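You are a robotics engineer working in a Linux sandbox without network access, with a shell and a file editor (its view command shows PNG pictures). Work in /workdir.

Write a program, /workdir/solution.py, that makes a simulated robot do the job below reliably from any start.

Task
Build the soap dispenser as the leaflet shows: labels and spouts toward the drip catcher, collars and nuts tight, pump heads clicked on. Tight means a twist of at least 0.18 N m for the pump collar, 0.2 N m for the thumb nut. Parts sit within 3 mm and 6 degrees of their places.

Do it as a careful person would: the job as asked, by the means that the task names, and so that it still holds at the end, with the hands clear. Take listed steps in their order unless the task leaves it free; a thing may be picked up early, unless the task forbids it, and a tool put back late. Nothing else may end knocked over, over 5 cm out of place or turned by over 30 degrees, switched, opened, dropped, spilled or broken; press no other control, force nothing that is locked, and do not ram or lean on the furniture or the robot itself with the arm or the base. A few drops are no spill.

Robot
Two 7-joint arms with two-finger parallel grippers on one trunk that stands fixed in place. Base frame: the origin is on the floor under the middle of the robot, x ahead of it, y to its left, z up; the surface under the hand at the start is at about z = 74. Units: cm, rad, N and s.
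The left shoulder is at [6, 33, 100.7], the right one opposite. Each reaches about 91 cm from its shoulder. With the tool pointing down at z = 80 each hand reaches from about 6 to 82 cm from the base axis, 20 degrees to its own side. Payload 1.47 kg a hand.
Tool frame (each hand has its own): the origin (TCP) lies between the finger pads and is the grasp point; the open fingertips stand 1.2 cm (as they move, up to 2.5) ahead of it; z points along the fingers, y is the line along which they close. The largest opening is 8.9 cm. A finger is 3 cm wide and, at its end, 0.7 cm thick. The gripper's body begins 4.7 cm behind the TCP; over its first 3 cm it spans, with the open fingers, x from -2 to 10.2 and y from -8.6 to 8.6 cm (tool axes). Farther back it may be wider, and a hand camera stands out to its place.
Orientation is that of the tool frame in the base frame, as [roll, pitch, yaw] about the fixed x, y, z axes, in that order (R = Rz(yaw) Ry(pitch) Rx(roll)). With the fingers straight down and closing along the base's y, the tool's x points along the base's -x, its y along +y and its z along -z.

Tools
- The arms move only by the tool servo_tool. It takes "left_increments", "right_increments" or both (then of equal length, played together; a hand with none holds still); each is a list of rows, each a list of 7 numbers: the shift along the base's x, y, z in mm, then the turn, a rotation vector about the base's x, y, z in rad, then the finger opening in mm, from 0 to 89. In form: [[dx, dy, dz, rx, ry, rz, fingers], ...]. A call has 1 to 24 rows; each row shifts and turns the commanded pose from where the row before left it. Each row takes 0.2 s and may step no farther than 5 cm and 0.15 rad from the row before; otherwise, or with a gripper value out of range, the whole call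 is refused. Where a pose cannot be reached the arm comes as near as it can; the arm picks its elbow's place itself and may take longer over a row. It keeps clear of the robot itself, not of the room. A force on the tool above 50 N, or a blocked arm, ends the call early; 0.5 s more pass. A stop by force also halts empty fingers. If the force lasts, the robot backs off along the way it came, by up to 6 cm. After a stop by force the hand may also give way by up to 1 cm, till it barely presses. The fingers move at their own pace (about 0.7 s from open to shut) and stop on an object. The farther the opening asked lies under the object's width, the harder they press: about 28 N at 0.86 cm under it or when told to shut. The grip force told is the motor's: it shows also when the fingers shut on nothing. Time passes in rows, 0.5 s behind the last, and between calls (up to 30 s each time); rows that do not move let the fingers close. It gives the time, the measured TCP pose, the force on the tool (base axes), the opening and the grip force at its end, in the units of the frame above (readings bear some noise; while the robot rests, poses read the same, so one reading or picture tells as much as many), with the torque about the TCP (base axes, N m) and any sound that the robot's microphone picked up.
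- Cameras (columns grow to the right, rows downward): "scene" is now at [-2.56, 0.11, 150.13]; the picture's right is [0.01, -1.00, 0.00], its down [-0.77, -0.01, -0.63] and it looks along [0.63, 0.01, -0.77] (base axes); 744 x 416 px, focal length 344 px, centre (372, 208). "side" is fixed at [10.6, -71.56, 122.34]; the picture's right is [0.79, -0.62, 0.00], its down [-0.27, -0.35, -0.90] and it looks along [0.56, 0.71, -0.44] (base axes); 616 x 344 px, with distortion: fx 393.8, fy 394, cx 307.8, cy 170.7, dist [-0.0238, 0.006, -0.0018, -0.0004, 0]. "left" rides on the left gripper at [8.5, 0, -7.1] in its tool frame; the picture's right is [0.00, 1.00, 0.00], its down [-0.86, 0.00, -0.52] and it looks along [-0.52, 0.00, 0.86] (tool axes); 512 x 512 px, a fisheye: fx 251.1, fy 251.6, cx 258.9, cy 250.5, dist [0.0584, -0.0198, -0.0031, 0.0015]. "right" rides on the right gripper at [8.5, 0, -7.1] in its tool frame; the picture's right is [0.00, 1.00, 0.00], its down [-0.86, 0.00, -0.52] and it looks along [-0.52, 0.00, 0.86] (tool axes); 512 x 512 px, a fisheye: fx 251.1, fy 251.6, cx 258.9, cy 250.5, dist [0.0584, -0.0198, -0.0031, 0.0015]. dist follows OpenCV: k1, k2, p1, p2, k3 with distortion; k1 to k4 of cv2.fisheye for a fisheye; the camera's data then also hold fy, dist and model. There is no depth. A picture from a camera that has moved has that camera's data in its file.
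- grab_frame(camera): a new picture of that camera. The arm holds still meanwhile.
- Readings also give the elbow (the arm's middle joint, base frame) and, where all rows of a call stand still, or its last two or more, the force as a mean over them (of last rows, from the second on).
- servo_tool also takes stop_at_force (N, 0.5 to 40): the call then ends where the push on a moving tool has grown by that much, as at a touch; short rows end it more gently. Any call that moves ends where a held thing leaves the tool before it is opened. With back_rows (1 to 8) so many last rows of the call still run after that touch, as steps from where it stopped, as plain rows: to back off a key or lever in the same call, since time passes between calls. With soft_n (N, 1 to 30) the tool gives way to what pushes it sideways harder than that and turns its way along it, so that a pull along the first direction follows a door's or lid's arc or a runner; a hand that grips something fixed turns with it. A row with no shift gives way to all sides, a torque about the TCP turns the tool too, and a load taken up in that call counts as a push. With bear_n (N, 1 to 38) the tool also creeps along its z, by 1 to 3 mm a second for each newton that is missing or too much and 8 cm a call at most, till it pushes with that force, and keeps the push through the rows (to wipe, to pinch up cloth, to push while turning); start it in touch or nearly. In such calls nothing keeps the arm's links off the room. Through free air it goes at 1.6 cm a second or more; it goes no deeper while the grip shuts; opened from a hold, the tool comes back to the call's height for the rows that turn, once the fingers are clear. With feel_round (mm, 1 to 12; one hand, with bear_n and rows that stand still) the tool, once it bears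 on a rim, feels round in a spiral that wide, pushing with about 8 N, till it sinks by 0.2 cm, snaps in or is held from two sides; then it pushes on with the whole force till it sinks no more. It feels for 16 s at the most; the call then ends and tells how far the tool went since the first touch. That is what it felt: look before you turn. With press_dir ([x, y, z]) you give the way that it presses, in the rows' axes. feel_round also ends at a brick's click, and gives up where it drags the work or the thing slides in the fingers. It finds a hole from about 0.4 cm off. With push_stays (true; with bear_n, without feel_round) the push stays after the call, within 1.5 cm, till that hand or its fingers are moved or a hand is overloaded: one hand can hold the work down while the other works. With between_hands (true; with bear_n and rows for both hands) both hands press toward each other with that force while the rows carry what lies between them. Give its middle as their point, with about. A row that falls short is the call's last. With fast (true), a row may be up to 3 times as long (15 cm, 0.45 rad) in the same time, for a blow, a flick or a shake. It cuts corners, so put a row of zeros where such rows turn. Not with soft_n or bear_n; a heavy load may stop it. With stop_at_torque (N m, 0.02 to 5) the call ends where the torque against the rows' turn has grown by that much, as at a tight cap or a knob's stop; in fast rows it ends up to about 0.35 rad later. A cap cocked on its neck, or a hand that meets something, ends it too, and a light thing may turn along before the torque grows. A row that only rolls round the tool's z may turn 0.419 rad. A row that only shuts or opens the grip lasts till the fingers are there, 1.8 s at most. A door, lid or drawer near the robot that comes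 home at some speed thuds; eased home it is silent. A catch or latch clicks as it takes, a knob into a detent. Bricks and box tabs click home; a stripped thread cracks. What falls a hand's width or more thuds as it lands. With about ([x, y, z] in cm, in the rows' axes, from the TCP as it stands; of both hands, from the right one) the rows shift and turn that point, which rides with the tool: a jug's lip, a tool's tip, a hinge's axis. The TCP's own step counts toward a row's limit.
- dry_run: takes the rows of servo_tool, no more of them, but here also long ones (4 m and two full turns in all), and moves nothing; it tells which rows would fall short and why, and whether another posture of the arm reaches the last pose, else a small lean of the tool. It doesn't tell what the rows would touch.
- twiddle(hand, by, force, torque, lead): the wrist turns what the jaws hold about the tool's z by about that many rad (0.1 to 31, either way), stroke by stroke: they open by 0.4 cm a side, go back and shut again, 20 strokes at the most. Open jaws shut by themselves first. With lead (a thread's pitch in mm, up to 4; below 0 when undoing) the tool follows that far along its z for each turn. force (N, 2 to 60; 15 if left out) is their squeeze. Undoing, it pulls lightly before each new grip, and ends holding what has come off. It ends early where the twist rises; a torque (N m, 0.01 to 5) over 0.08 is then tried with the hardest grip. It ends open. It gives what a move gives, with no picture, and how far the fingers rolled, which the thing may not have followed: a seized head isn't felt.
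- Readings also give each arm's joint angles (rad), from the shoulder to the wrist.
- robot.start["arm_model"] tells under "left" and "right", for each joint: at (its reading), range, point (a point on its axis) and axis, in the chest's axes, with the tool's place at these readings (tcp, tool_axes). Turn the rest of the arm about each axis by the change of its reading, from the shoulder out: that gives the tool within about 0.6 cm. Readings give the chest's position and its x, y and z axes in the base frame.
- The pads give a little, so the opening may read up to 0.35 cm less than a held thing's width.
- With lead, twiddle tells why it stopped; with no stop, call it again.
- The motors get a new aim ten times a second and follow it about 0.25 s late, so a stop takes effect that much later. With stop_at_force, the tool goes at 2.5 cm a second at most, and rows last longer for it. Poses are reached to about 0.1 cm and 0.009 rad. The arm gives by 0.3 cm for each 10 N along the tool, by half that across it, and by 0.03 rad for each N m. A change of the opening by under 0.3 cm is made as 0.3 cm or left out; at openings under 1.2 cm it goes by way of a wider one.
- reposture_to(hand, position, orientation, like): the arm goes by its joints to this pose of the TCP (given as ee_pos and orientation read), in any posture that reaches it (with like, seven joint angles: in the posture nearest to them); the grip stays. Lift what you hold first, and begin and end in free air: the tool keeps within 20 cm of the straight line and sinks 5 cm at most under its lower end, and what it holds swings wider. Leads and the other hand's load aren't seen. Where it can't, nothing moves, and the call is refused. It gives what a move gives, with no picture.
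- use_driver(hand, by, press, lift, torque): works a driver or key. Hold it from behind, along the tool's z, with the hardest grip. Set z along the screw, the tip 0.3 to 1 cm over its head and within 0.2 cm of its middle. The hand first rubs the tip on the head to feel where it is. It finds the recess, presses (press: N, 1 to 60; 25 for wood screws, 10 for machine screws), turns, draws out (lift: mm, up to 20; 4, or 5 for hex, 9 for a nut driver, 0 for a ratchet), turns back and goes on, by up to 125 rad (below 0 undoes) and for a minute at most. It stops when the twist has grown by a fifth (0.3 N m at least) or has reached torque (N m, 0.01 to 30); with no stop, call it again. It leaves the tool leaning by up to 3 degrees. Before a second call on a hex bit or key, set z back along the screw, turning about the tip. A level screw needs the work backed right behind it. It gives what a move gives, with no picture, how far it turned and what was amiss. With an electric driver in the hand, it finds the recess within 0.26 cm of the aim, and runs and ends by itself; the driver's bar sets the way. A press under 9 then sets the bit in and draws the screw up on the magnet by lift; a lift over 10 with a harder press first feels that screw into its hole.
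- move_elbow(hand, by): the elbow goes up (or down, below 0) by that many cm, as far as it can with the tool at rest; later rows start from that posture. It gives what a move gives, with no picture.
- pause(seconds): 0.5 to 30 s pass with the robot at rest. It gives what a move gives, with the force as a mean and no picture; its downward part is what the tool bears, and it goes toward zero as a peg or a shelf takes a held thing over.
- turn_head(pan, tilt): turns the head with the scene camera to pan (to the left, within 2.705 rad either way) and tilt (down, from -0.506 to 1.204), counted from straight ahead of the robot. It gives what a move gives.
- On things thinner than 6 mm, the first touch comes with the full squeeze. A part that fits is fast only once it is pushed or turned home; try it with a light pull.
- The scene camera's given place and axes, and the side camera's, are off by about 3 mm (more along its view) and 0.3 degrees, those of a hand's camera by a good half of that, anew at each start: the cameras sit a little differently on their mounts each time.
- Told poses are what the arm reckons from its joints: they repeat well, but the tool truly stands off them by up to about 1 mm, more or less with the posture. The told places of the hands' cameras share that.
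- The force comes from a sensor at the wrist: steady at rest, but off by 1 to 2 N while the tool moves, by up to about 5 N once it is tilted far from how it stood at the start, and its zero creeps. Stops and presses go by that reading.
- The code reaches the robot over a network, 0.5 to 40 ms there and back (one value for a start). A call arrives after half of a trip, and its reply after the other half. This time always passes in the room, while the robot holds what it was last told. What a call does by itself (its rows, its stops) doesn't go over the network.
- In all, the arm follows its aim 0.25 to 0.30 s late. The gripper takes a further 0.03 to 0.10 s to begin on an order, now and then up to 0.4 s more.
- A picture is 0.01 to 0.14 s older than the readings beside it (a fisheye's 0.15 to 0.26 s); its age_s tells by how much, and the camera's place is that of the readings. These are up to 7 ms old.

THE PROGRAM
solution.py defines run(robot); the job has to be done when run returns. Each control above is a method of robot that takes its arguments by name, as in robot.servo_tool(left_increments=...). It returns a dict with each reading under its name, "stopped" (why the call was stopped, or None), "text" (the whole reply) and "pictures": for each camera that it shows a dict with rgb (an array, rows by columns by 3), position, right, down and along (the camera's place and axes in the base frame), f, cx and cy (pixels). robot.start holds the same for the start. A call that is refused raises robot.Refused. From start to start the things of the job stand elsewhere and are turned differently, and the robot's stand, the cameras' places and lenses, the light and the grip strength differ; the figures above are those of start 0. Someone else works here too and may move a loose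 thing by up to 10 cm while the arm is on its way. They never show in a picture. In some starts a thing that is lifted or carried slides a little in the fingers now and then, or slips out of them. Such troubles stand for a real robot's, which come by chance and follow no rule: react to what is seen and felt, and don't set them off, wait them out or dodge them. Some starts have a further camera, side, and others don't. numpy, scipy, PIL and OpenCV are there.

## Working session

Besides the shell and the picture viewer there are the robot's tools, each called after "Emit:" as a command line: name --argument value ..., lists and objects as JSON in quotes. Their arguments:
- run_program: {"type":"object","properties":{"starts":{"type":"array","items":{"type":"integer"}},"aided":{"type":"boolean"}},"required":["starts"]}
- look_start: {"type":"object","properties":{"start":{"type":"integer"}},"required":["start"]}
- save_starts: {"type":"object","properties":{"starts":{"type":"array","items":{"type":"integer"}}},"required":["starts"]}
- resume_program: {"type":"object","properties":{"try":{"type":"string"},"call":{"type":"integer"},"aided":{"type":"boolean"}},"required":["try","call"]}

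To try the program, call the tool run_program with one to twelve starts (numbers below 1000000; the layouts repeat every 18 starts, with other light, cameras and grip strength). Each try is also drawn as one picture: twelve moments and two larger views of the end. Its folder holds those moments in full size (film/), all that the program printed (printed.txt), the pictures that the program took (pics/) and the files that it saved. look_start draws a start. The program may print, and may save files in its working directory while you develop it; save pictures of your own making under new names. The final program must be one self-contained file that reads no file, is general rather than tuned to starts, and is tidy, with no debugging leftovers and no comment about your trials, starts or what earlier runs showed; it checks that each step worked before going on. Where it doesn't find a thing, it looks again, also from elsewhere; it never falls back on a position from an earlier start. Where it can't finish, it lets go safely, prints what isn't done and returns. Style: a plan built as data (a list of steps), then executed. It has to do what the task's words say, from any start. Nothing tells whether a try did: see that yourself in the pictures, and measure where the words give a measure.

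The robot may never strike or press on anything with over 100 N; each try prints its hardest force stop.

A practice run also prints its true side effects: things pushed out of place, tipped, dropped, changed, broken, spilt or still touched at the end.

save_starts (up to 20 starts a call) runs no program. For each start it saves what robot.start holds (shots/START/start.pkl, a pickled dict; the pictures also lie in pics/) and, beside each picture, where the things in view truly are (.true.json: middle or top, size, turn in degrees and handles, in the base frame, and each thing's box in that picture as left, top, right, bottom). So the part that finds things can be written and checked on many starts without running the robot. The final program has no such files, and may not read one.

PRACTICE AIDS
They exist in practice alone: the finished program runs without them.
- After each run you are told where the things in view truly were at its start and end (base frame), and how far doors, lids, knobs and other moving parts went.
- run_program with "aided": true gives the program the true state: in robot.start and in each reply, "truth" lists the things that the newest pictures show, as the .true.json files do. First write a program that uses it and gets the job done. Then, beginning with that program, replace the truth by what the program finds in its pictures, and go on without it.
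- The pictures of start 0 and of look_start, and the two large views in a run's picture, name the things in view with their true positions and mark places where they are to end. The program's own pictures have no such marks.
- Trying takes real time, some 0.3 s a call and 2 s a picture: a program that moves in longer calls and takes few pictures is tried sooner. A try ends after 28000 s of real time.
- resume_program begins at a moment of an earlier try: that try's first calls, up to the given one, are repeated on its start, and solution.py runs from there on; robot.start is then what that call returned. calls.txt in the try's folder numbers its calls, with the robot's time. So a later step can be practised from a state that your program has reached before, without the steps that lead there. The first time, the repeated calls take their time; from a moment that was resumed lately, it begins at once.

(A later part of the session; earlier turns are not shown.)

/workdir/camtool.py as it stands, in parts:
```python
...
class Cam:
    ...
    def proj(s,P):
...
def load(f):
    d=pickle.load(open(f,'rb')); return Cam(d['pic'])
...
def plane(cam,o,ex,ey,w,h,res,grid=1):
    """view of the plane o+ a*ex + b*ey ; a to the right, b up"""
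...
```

View /workdir/v/a.png

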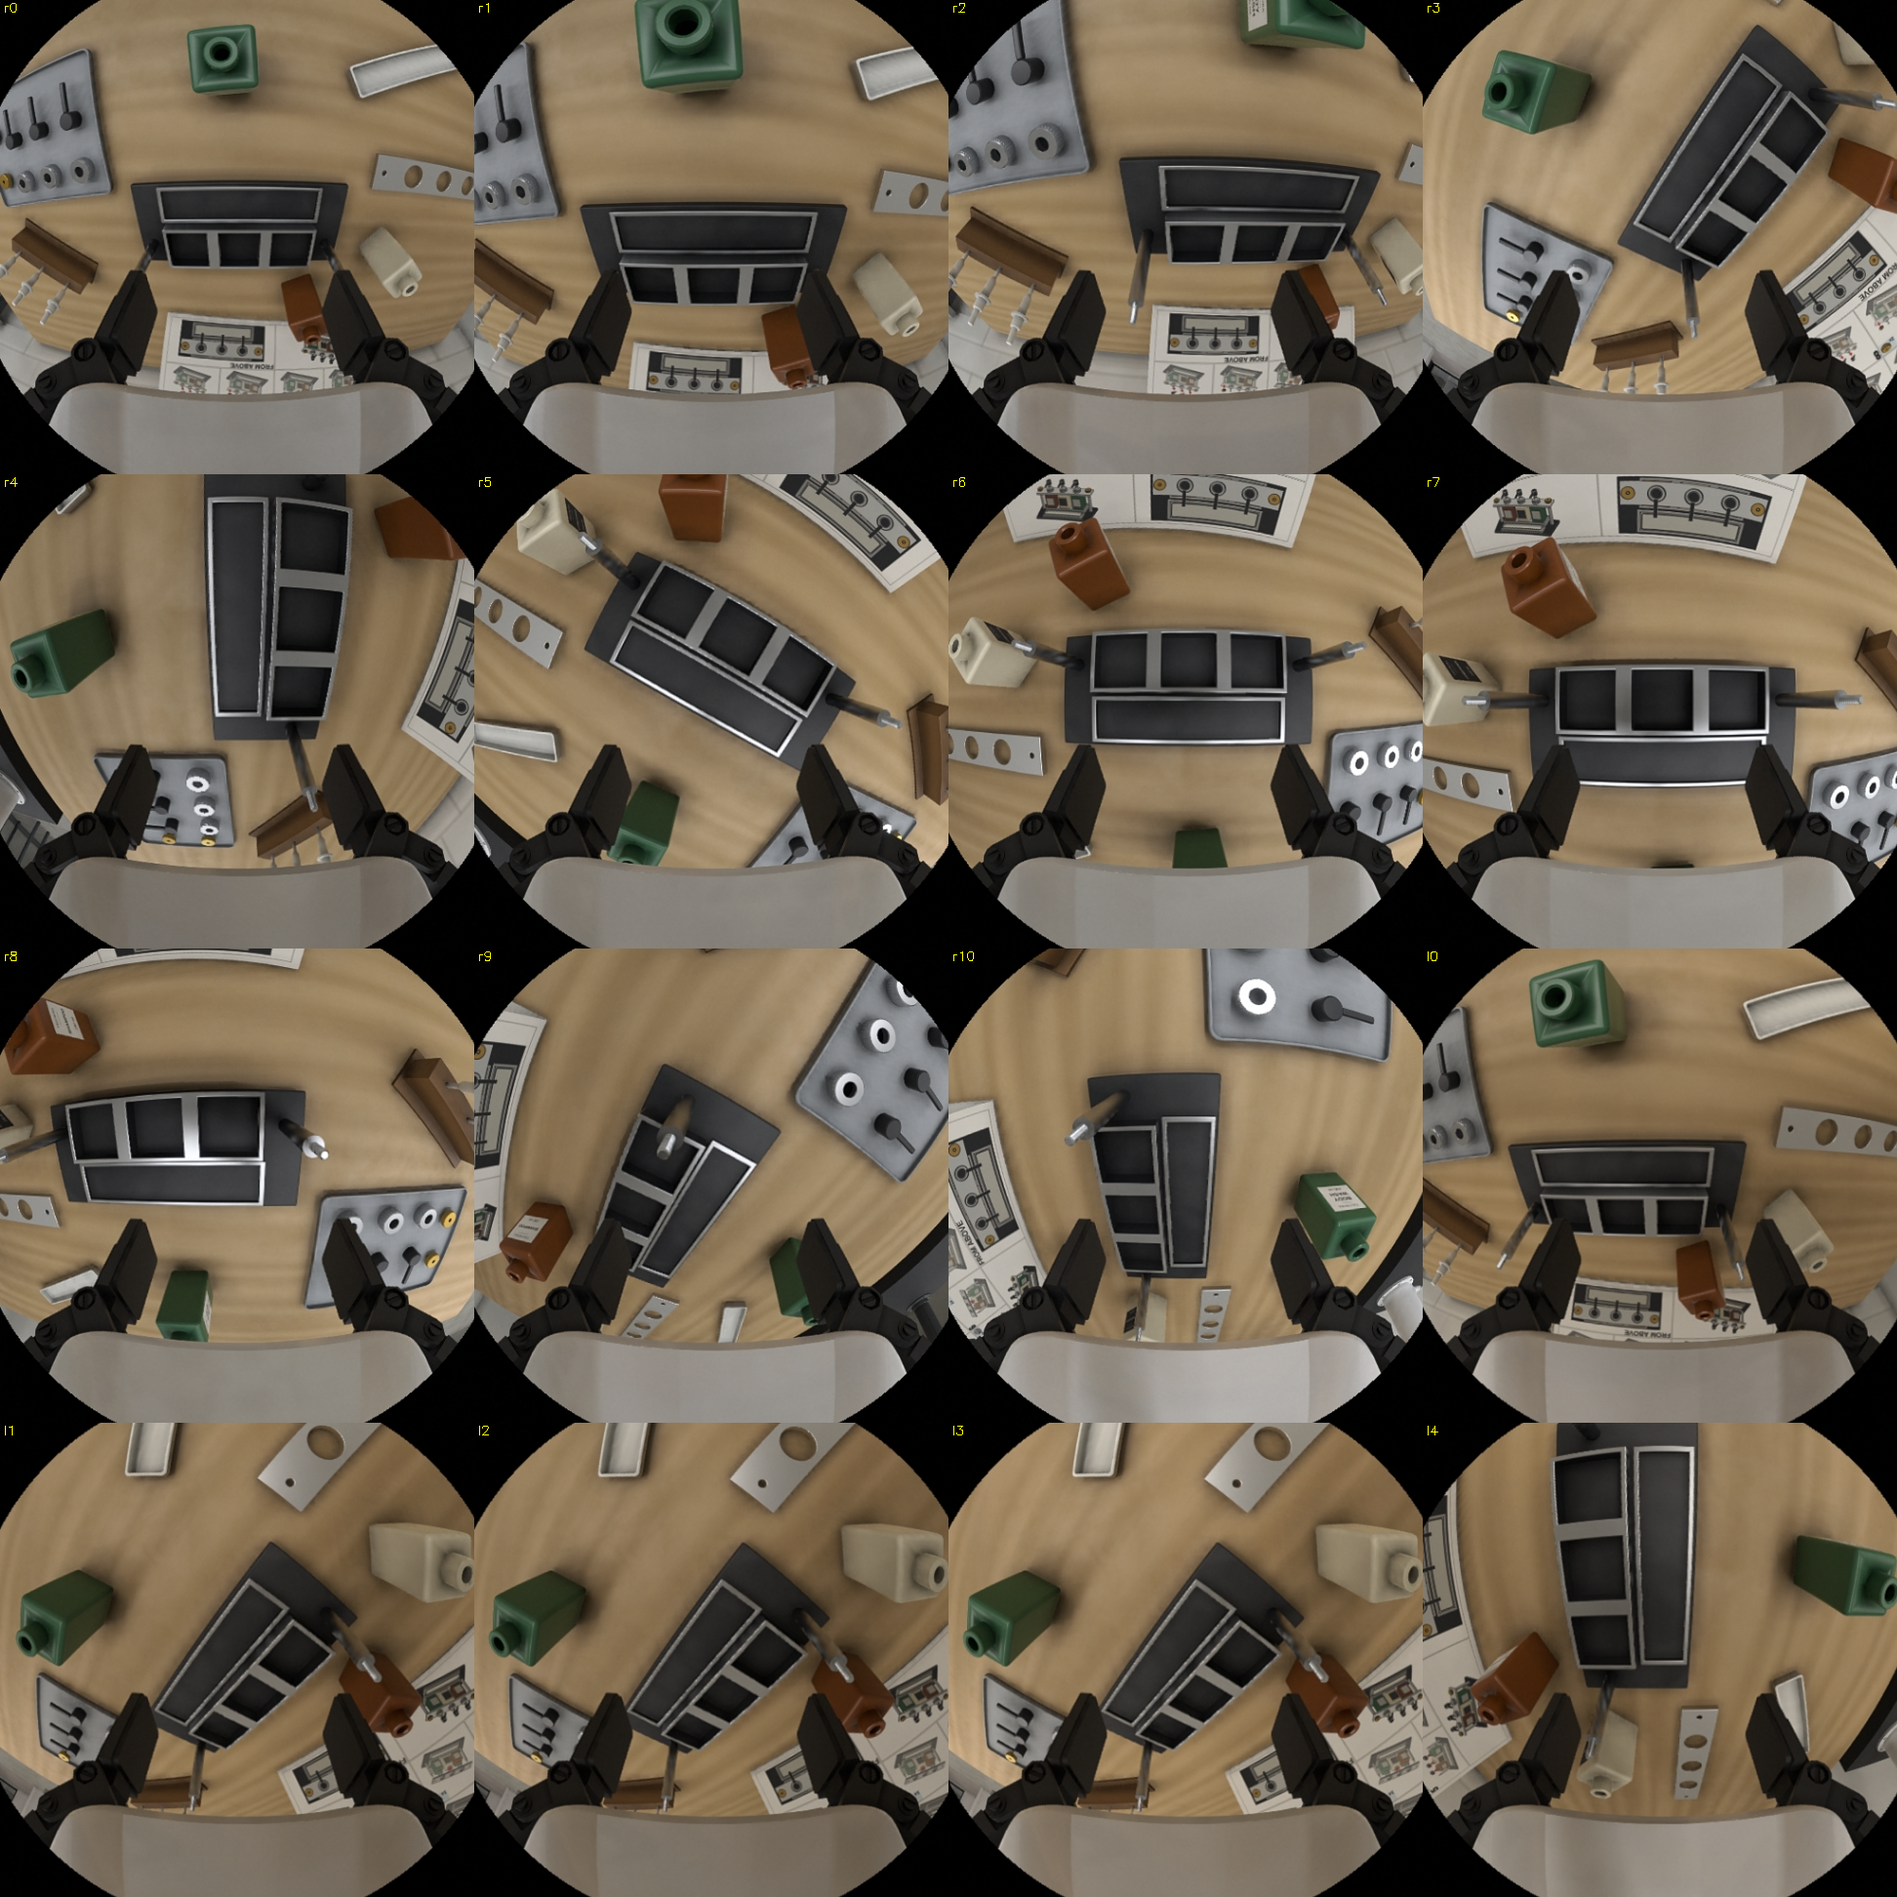

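View /workdir/v/b.png

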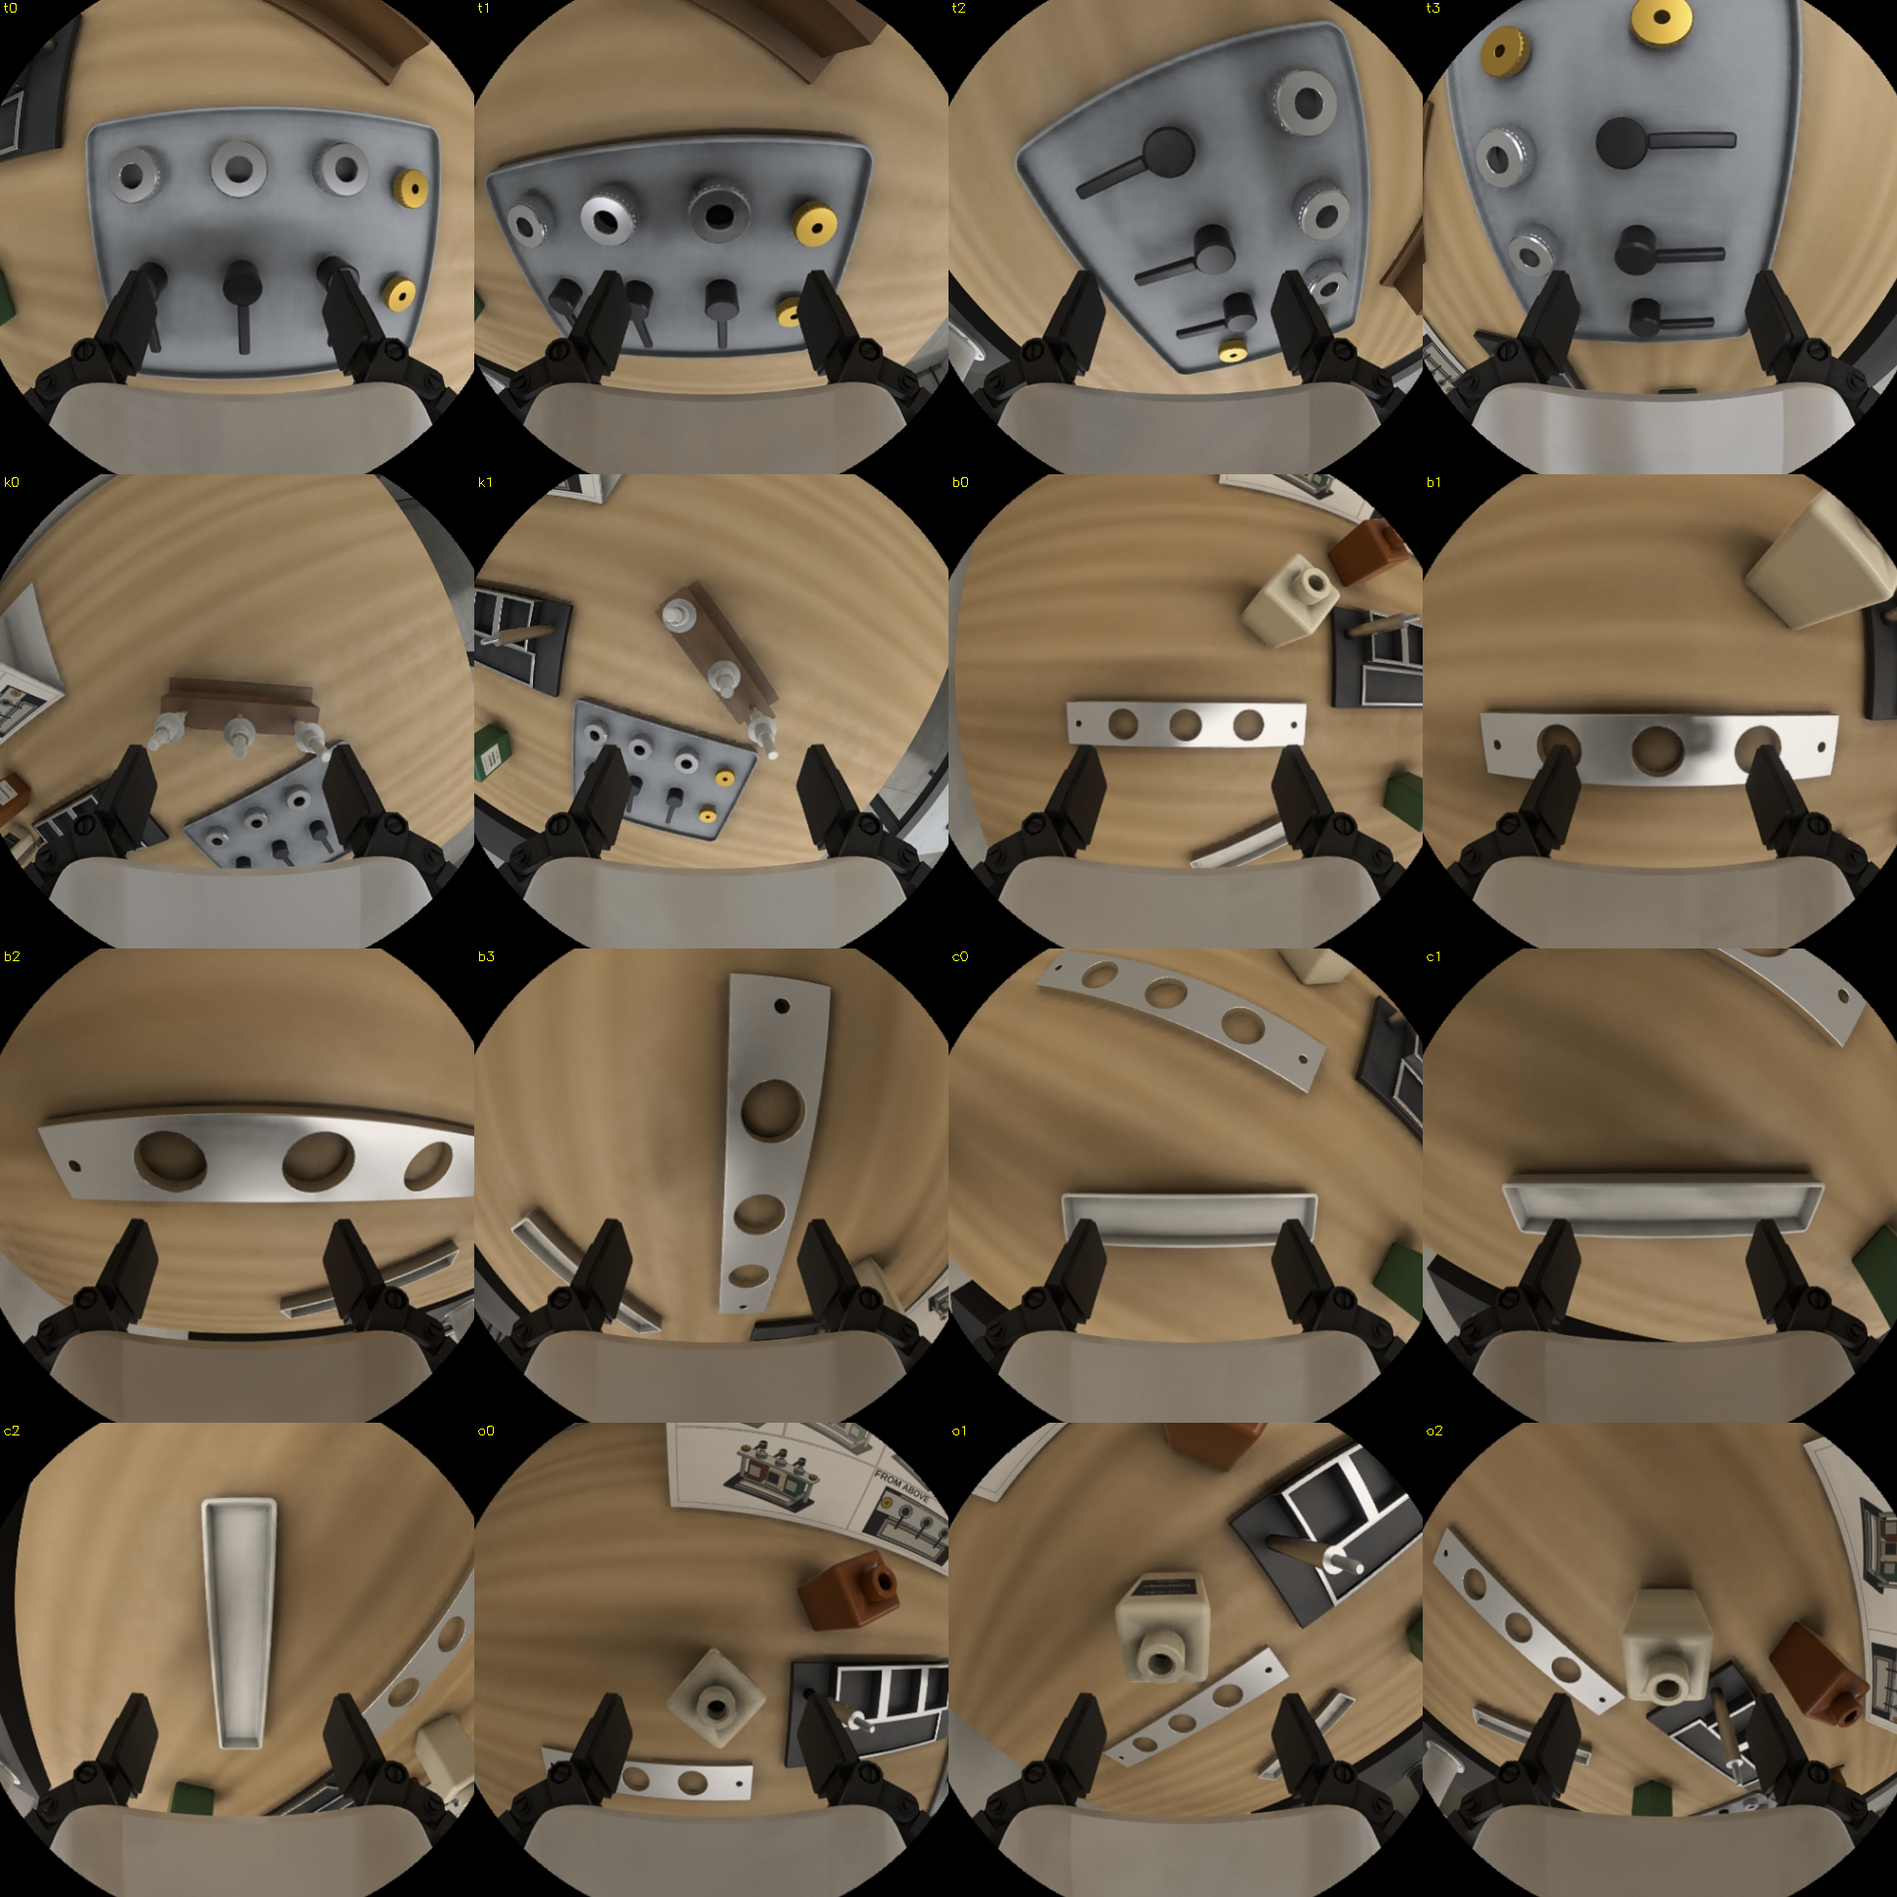

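```bash
cd /workdir; cat > edgefit.py <<'E'
from camtool import *
from scipy.spatial.transform import Rotation as Rot
from scipy.optimize import least_squares
import copy
def seg(a,b,n,pol=0,trim=0.12):
    "points a..b ; the left side (seen from above) is brighter when pol=+1"
    a,b=np.array(a,float),np.array(b,float); t=np.linspace(trim,1-trim,n)[:,None]
    T=(b-a)/np.linalg.norm(b-a)
    return np.hstack([a+t*(b-a),np.tile(T,(n,1)),np.full((n,1),pol)])
def rect(cx,cy,hx,hy,z,pol,step=0.5,trim=0.35):
    c=[(cx-hx,cy-hy,z),(cx+hx,cy-hy,z),(cx+hx,cy+hy,z),(cx-hx,cy+hy,z)]
    out=[]
    for i in range(4):
        L=2*(hx if i%2==0 else hy); out.append(seg(c[i],c[(i+1)%4],max(3,int(round(L,0)/step)) if step<3 else int(step),pol,trim/L))
    return np.vstack(out)
def circ(c,r,n,pol=0,a0=0,a1=2*np.pi):
    a=a0+(np.arange(n)+.5)*(a1-a0)/n
    return np.column_stack([c[0]+r*np.cos(a),c[1]+r*np.sin(a),np.full(n,c[2]),-np.sin(a),np.cos(a),np.zeros(n),np.full(n,pol)])
def cyl(c,r,z0,z1,eye,n,pol=0):
    d=np.array(eye[:2])-c[:2]; L=np.linalg.norm(d); a=math.atan2(d[1],d[0]); b=math.acos(min(1,r/L))
    p=[np.array([c[0]+r*math.cos(a+s*b),c[1]+r*math.sin(a+s*b)]) for s in(1,-1)]
    return np.vstack([seg([*p[0],z0],[*p[0],z1],n,pol),seg([*p[1],z1],[*p[1],z0],n,pol)])
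FING=np.array([[0,420],[55,395],[85,365],[135,285],[160,285],[175,335],[150,385],[130,408],[390,408],[370,385],[345,335],[358,285],[384,285],[432,365],[465,395],[512,420],[512,512],[0,512]])
MASK=np.zeros((512,512),np.uint8); cv2.circle(MASK,(259,250),285,1,-1); cv2.fillPoly(MASK,[FING],0)
MASK=cv2.erode(MASK,np.ones((7,7),np.uint8),borderValue=0)
def search(cam,E,K,mask=MASK,gain=None):
    uv=cam.proj(E[:,:3]); t=cam.proj(E[:,:3]+0.01*E[:,3:6])-uv; t/=np.linalg.norm(t,axis=1,keepdims=True)+1e-12
    n=np.column_stack([t[:,1],-t[:,0]])
    s=np.arange(-K-1,K+1.01,0.25)
    if not hasattr(cam,'fl'): cam.fl=cam.rgb.astype(np.float32)
    prof=0
    for k in(-1,0,1):
        q=(uv[:,None]+s[None,:,None]*n[:,None]+k*t[:,None]).astype(np.float32)
        prof=prof+cv2.remap(cam.fl,q[...,0],q[...,1],cv2.INTER_CUBIC)/3
    g=(prof[:,4:]-prof[:,:-4]); s=s[2:-2]
    pol=E[:,6:7]
    m=np.where(pol==0,np.sqrt((g**2).mean(2)),np.maximum(0,pol*g.mean(2)))
    pk=(m[:,1:-1]>=m[:,:-2])&(m[:,1:-1]>=m[:,2:])
    sc=m[:,1:-1]*pk*np.exp(-.5*(s[1:-1]/K)**2)
    i=sc.argmax(1)+1; r=np.arange(len(i))
    a,b,c=m[r,i-1],m[r,i],m[r,i+1]
    off=s[i]+0.25*np.clip(0.5*(a-c)/(a-2*b+c-1e-9),-1,1)
    h,w=cam.rgb.shape[:2]
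    ok=(uv[:,0]>3)&(uv[:,0]<w-4)&(uv[:,1]>3)&(uv[:,1]<h-4)&(sc.max(1)>4)
    if mask is not None: ok&=mask[np.clip(uv[:,1].astype(int),0,h-1),np.clip(uv[:,0].astype(int),0,w-1)]>0
    return uv+off[:,None]*n,n,ok*np.minimum(1,b/15)
def shifted(cam,e):
    c=copy.copy(cam); c.p=cam.p+cam.M.T@e[:3]; c.M=Rot.from_rotvec(e[3:6]).as_matrix()@cam.M; return c
def draw(cam,E,sc=3,found=None,box=None):
    uv=cam.proj(E[:,:3])
    if box is None:
        lo=np.clip(uv.min(0)-12,0,500).astype(int); hi=np.clip(uv.max(0)+12,0,[cam.rgb.shape[1],cam.rgb.shape[0]]).astype(int)
    else: lo,hi=np.array(box[:2]),np.array(box[2:])
    im=cv2.resize(np.ascontiguousarray(cam.rgb[lo[1]:hi[1],lo[0]:hi[0],::-1]),None,fx=sc,fy=sc,interpolation=cv2.INTER_CUBIC)
    for p in uv: cv2.circle(im,tuple(((p-lo+.5)*sc*16-8).astype(int)),16,(0,0,255),-1,cv2.LINE_AA,4)
    return im
def tile(ims,cols,out):
    h=max(i.shape[0] for i in ims); w=max(i.shape[1] for i in ims)
    W=np.zeros(((len(ims)+cols-1)//cols*h,cols*w,3),np.uint8)
    for k,i in enumerate(ims): W[k//cols*h:k//cols*h+i.shape[0],k%cols*w:k%cols*w+i.shape[1]]=i
    cv2.imwrite(out,W)
def fit(model,P,views,Ks,cal=None,free=None,jit=0.03,fitcal=False,mask=MASK):
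    "model(P,cam)->E ; views: [(hand,cam)]"
    keys=free or list(P); cal=cal or {'left':np.zeros(6),'right':np.zeros(6)}
    x=np.r_[[P[k] for k in keys],cal['left'],cal['right'],np.zeros(3*len(views))]; x0=x.copy(); nk=len(keys)
    def un(x):
        Q=dict(P); Q.update(zip(keys,x[:nk])); cs=[]
        for i,(h,c) in enumerate(views):
            e=x[nk:nk+6] if h=='left' else x[nk+6:nk+12]
            c=shifted(c,e); c.p=c.p+x[nk+12+3*i:nk+15+3*i]; cs.append(c)
        return Q,cs
    sig=np.r_[np.full(nk,5.),np.tile([.2,.2,.2,.004,.004,.004],2)*(1 if fitcal else 1e-3),np.full(3*len(views),jit)]
    for K in Ks:
        Q,cs=un(x); F=[search(c,model(Q,c),K,mask) for c in cs]
        def res(x):
            Q,cs=un(x)
            return np.concatenate([((c.proj(model(Q,c)[:,:3])-f[0])*f[1]).sum(1) for c,f in zip(cs,F)])
        w0=np.concatenate([f[2] for f in F])
        r=res(x); J=np.column_stack([(res(x+1e-5*e)-r)/1e-5 for e in np.eye(len(x))]); dx=np.zeros(len(x))
        for it in range(10):
            w=w0/(1+((r+J@dx)/max(0.35,K/5))**2)**2*0.3
            dx=np.linalg.solve((J.T*w)@J+np.diag(1/sig**2),-(J.T*w)@r-(x-x0)/sig**2)
        x=x+dx
    r=res(x); print('med res',np.median(np.abs(r[w0>0])).round(3),'n',(w0>0).sum())
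    Q,cs=un(x)
    return Q,cs,{'left':x[nk:nk+6],'right':x[nk+6:nk+12]},x[nk+12:].reshape(-1,3)
def place(E,x,y,yaw,z=0):
    R=Rot.from_rotvec([0,0,yaw]).as_matrix(); return np.hstack([E[:,:3]@R.T+[x,y,z],E[:,3:6]@R.T,E[:,6:]])
E
cat > m_base.py <<'E'
from edgefit import *
np.set_printoptions(precision=3,suppress=True)
r='runs/003_start0/'
views=[('right',load(r+f'r{i}.pkl')) for i in range(11)]+[('left',load(r+f'{i}.pkl')) for i in ('l0','l1','l4','o0','o1')]
def model(P,c):
    E=[rect(0,k*P['pitch'],P['ph'],P['phy'],P['pz'],-1,8) for k in(-1,0,1)]
    E.append(seg([P['cx']-P['chx'],-9.5,P['cz']],[P['cx']-P['chx'],9.5,P['cz']],20,1,0))
    E.append(seg([P['cx']+P['chx'],9.5,P['cz']],[P['cx']+P['chx'],-9.5,P['cz']],20,1,0))
    E.append(rect(P['cx'],0,P['chx'],P['chy'],P['cz'],-1,14))
    E.append(rect(P['cx'],0,P['cox'],P['coy'],P['cz'],1,14))
    E=place(np.vstack(E),P['x'],P['y'],P['yaw'])
    return E
P=dict(x=68.5,y=-.2,yaw=0,pitch=7,ph=2.8,phy=2.8,pz=77,cx=-5.9,chx=2.1,chy=10.1,cz=75.4,cox=2.5,coy=10.5)
P,cs,cal,jit=fit(model,P,views,[8,6,4,3,2,2],fitcal=True)
print({k:round(v,3) for k,v in P.items()},cal,jit)
pickle.dump(cal,open('cal3.pkl','wb'))
tile([draw(c,model(P,c),2.4) for c in [cs[i] for i in (0,1,4,6,7,8)]],3,'v/a.png')
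E
python3 m_base.py
```

```text
med res 0.244 n 2886
{'x': np.float64(68.624), 'y': np.float64(0.034), 'yaw': np.float64(-0.001), 'pitch': np.float64(6.988), 'ph': np.float64(2.789), 'phy': np.float64(2.765), 'pz': np.float64(77.318), 'cx': np.float64(-5.106), 'chx': np.float64(2.408), 'chy': np.float64(10.074), 'cz': np.float64(75.896), 'cox': np.float64(2.149), 'coy': np.float64(10.587)} {'left': array([0.023, 0.138, 0.062, 0.   , 0.001, 0.001]), 'right': array([ 0.073,  0.048,  0.16 ,  0.001, -0.002,  0.001])} [[ 0.013 -0.006  0.005]
 [-0.002  0.005 -0.003]
 [-0.     0.004  0.002]
 [ 0.002 -0.     0.001]
 [-0.003  0.001 -0.   ]
 [-0.002  0.011  0.003]
 [ 0.005 -0.012 -0.002]
 [-0.001 -0.    -0.002]
 [-0.009  0.005  0.001]
 [-0.01  -0.004  0.001]
 [ 0.007 -0.012 -0.005]
 [ 0.004  0.006  0.004]
 [-0.006 -0.001 -0.001]
 [-0.001  0.003  0.   ]
 [ 0.003  0.004 -0.005]
 [-0.001 -0.003  0.003]]
```

View /workdir/v/a.png

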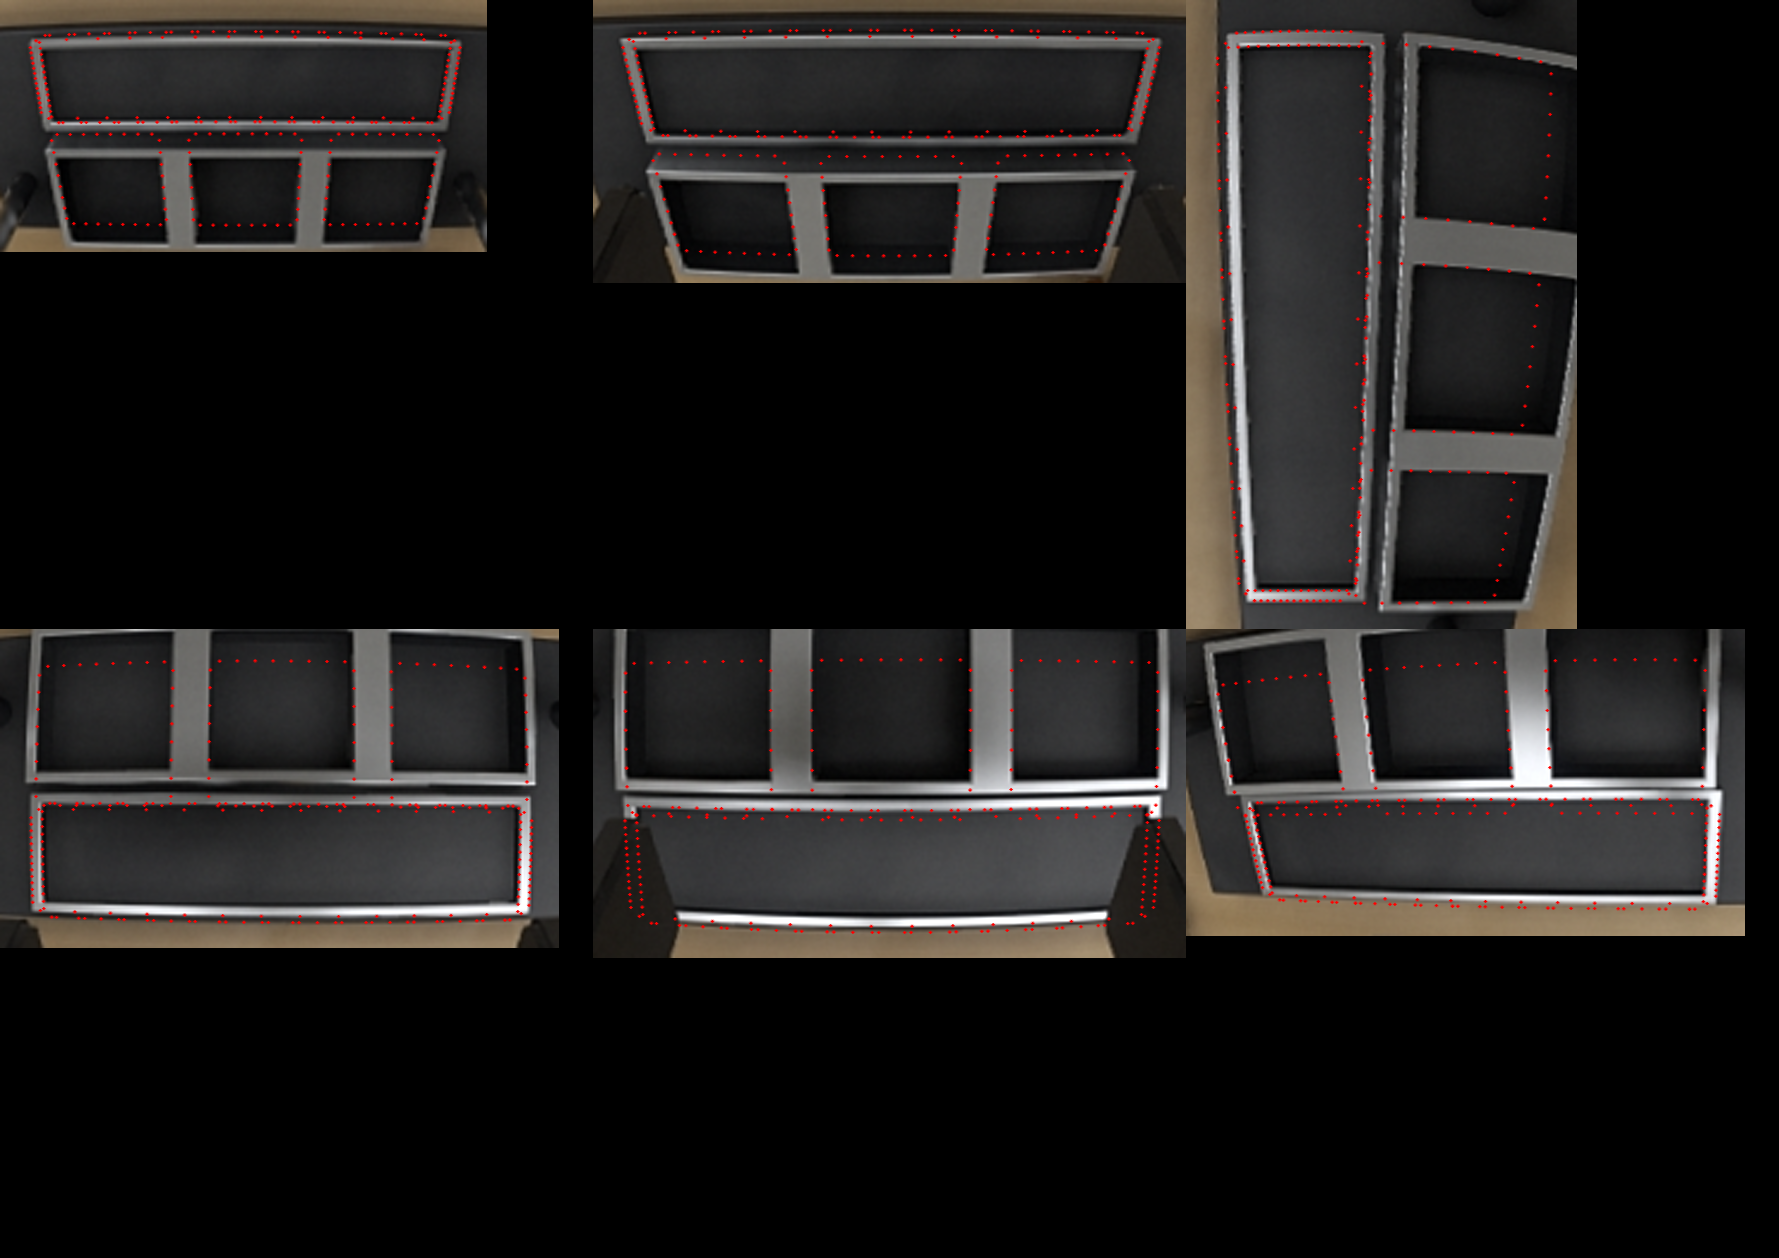

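```bash
cd /workdir; sed -i 's/P=dict(x=68.5,y=-.2,yaw=0,pitch=7,ph=2.8,phy=2.8,pz=77,cx=-5.9,chx=2.1,chy=10.1,cz=75.4,cox=2.5,coy=10.5)/P=dict(x=69.9,y=0,yaw=0,pitch=7,ph=2.8,phy=2.8,pz=77.3,cx=-6.3,chx=2.1,chy=10.1,cz=75.8,cox=2.5,coy=10.5)/; s/round(v,3)/round(float(v),3)/' m_base.py; cat >> m_base.py <<'E'
# side views of the posts
W=[]
for i,y in ((2,-12.5),(3,-12.5),(4,-12.5),(5,-12.5),(7,-12.5),(8,-12.5),(7,12.5),(12,12.5),(15,12.5)):
    c=cs[i]; o=np.array([P['x'],P['y']+y,84.]); d=o-c.p; d[2]=0; d/=np.linalg.norm(d)
    W.append(plane(c,o,[d[1],-d[0],0],[0,0,1],4,9,0.02,1))
cv2.imwrite('v/b.png',np.hstack(W))
E
python3 m_base.py
```

```text
med res 0.191 n 3611
{'x': 69.955, 'y': 0.03, 'yaw': -0.002, 'pitch': 6.988, 'ph': 2.762, 'phy': 2.764, 'pz': 77.253, 'cx': -6.098, 'chx': 2.081, 'chy': 10.062, 'cz': 75.864, 'cox': 2.485, 'coy': 10.579} {'left': array([0.043, 0.109, 0.1  , 0.   , 0.002, 0.003]), 'right': array([ 0.047,  0.032,  0.219,  0.001, -0.003,  0.   ])} [[ 0.005 -0.009  0.   ]
 [-0.002  0.004  0.001]
 [ 0.003  0.005  0.005]
 [ 0.007  0.001  0.004]
 [-0.013  0.002 -0.002]
 [-0.     0.005  0.003]
 [ 0.    -0.014 -0.001]
 [-0.001 -0.003 -0.005]
 [-0.006  0.008 -0.002]
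 [-0.001 -0.001 -0.001]
 [-0.002 -0.01  -0.006]
 [ 0.007  0.007  0.007]
 [-0.007 -0.001  0.001]
 [-0.     0.005 -0.001]
 [ 0.013  0.005 -0.01 ]
 [-0.004 -0.004  0.007]]
```

View /workdir/v/b.png

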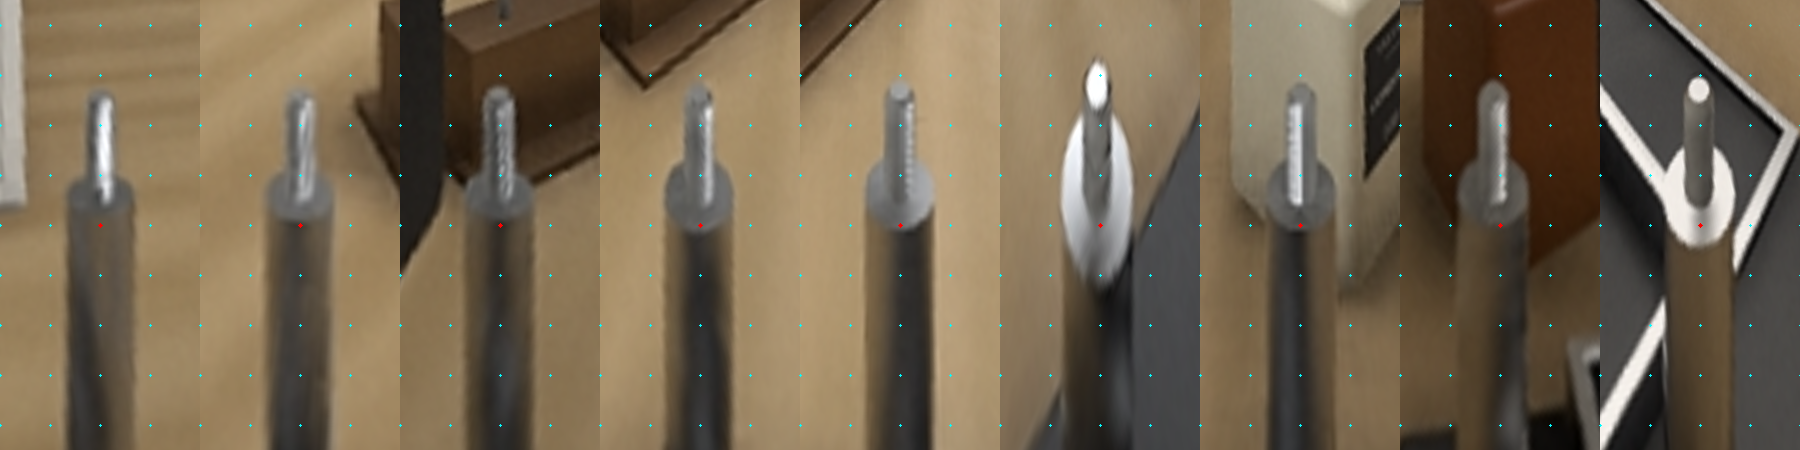

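```bash
cd /workdir; cat > m2.py <<'E'
from edgefit import *
np.set_printoptions(precision=3,suppress=True)
cal=pickle.load(open('cal3.pkl','rb'))
def L(n,run='003'):
    c=load(f'runs/{run}_start0/{n}.pkl'); h='left' if n[0] in 'lbco' and run=='003' else 'right'
    return shifted(c,cal[h])
def side(c,o,w,h,res=0.02):
    o=np.array(o,float); d=o-c.p; d[2]=0; d/=np.linalg.norm(d)
    return plane(c,o,[d[1],-d[0],0],[0,0,1],w,h,res,1)
if __name__=='__main__':
  W=[side(L('rack_a','002'),[73,-33.7,84],4,12),side(L('rack_a','002'),[76.1,-29.1,84],4,12),side(L('r2'),[76.1,-29.1,84],4,12),side(L('leaf_b3','002'),[80.2,10.4,84],8,12),side(L('l1'),[71.3,22.7,84],8,12),side(L('r4'),[47.8,-1.3,84],8,12)]
  a=np.hstack(W)
  def face(c,x,y,yaw):
    n=np.array([math.sin(math.radians(yaw)),-math.cos(math.radians(yaw)),0])
    return plane(c,np.array([x,y,79])+2.7*n,[-n[1],n[0],0],[0,0,1],8,12,0.02,1)
  W=[face(L('r10'),47.8,-1.3,4),face(L('r9'),80.2,10.4,24),face(L('r7'),71.3,22.7,49),plane(L('o0'),[71.3,22.7,85],[0,-1,0],[1,0,0],12,12,0.02,1)]
  cv2.imwrite('v/a.png',np.vstack([a,np.hstack(W)]))
E
python3 m2.py
```

```text
(no output)
```

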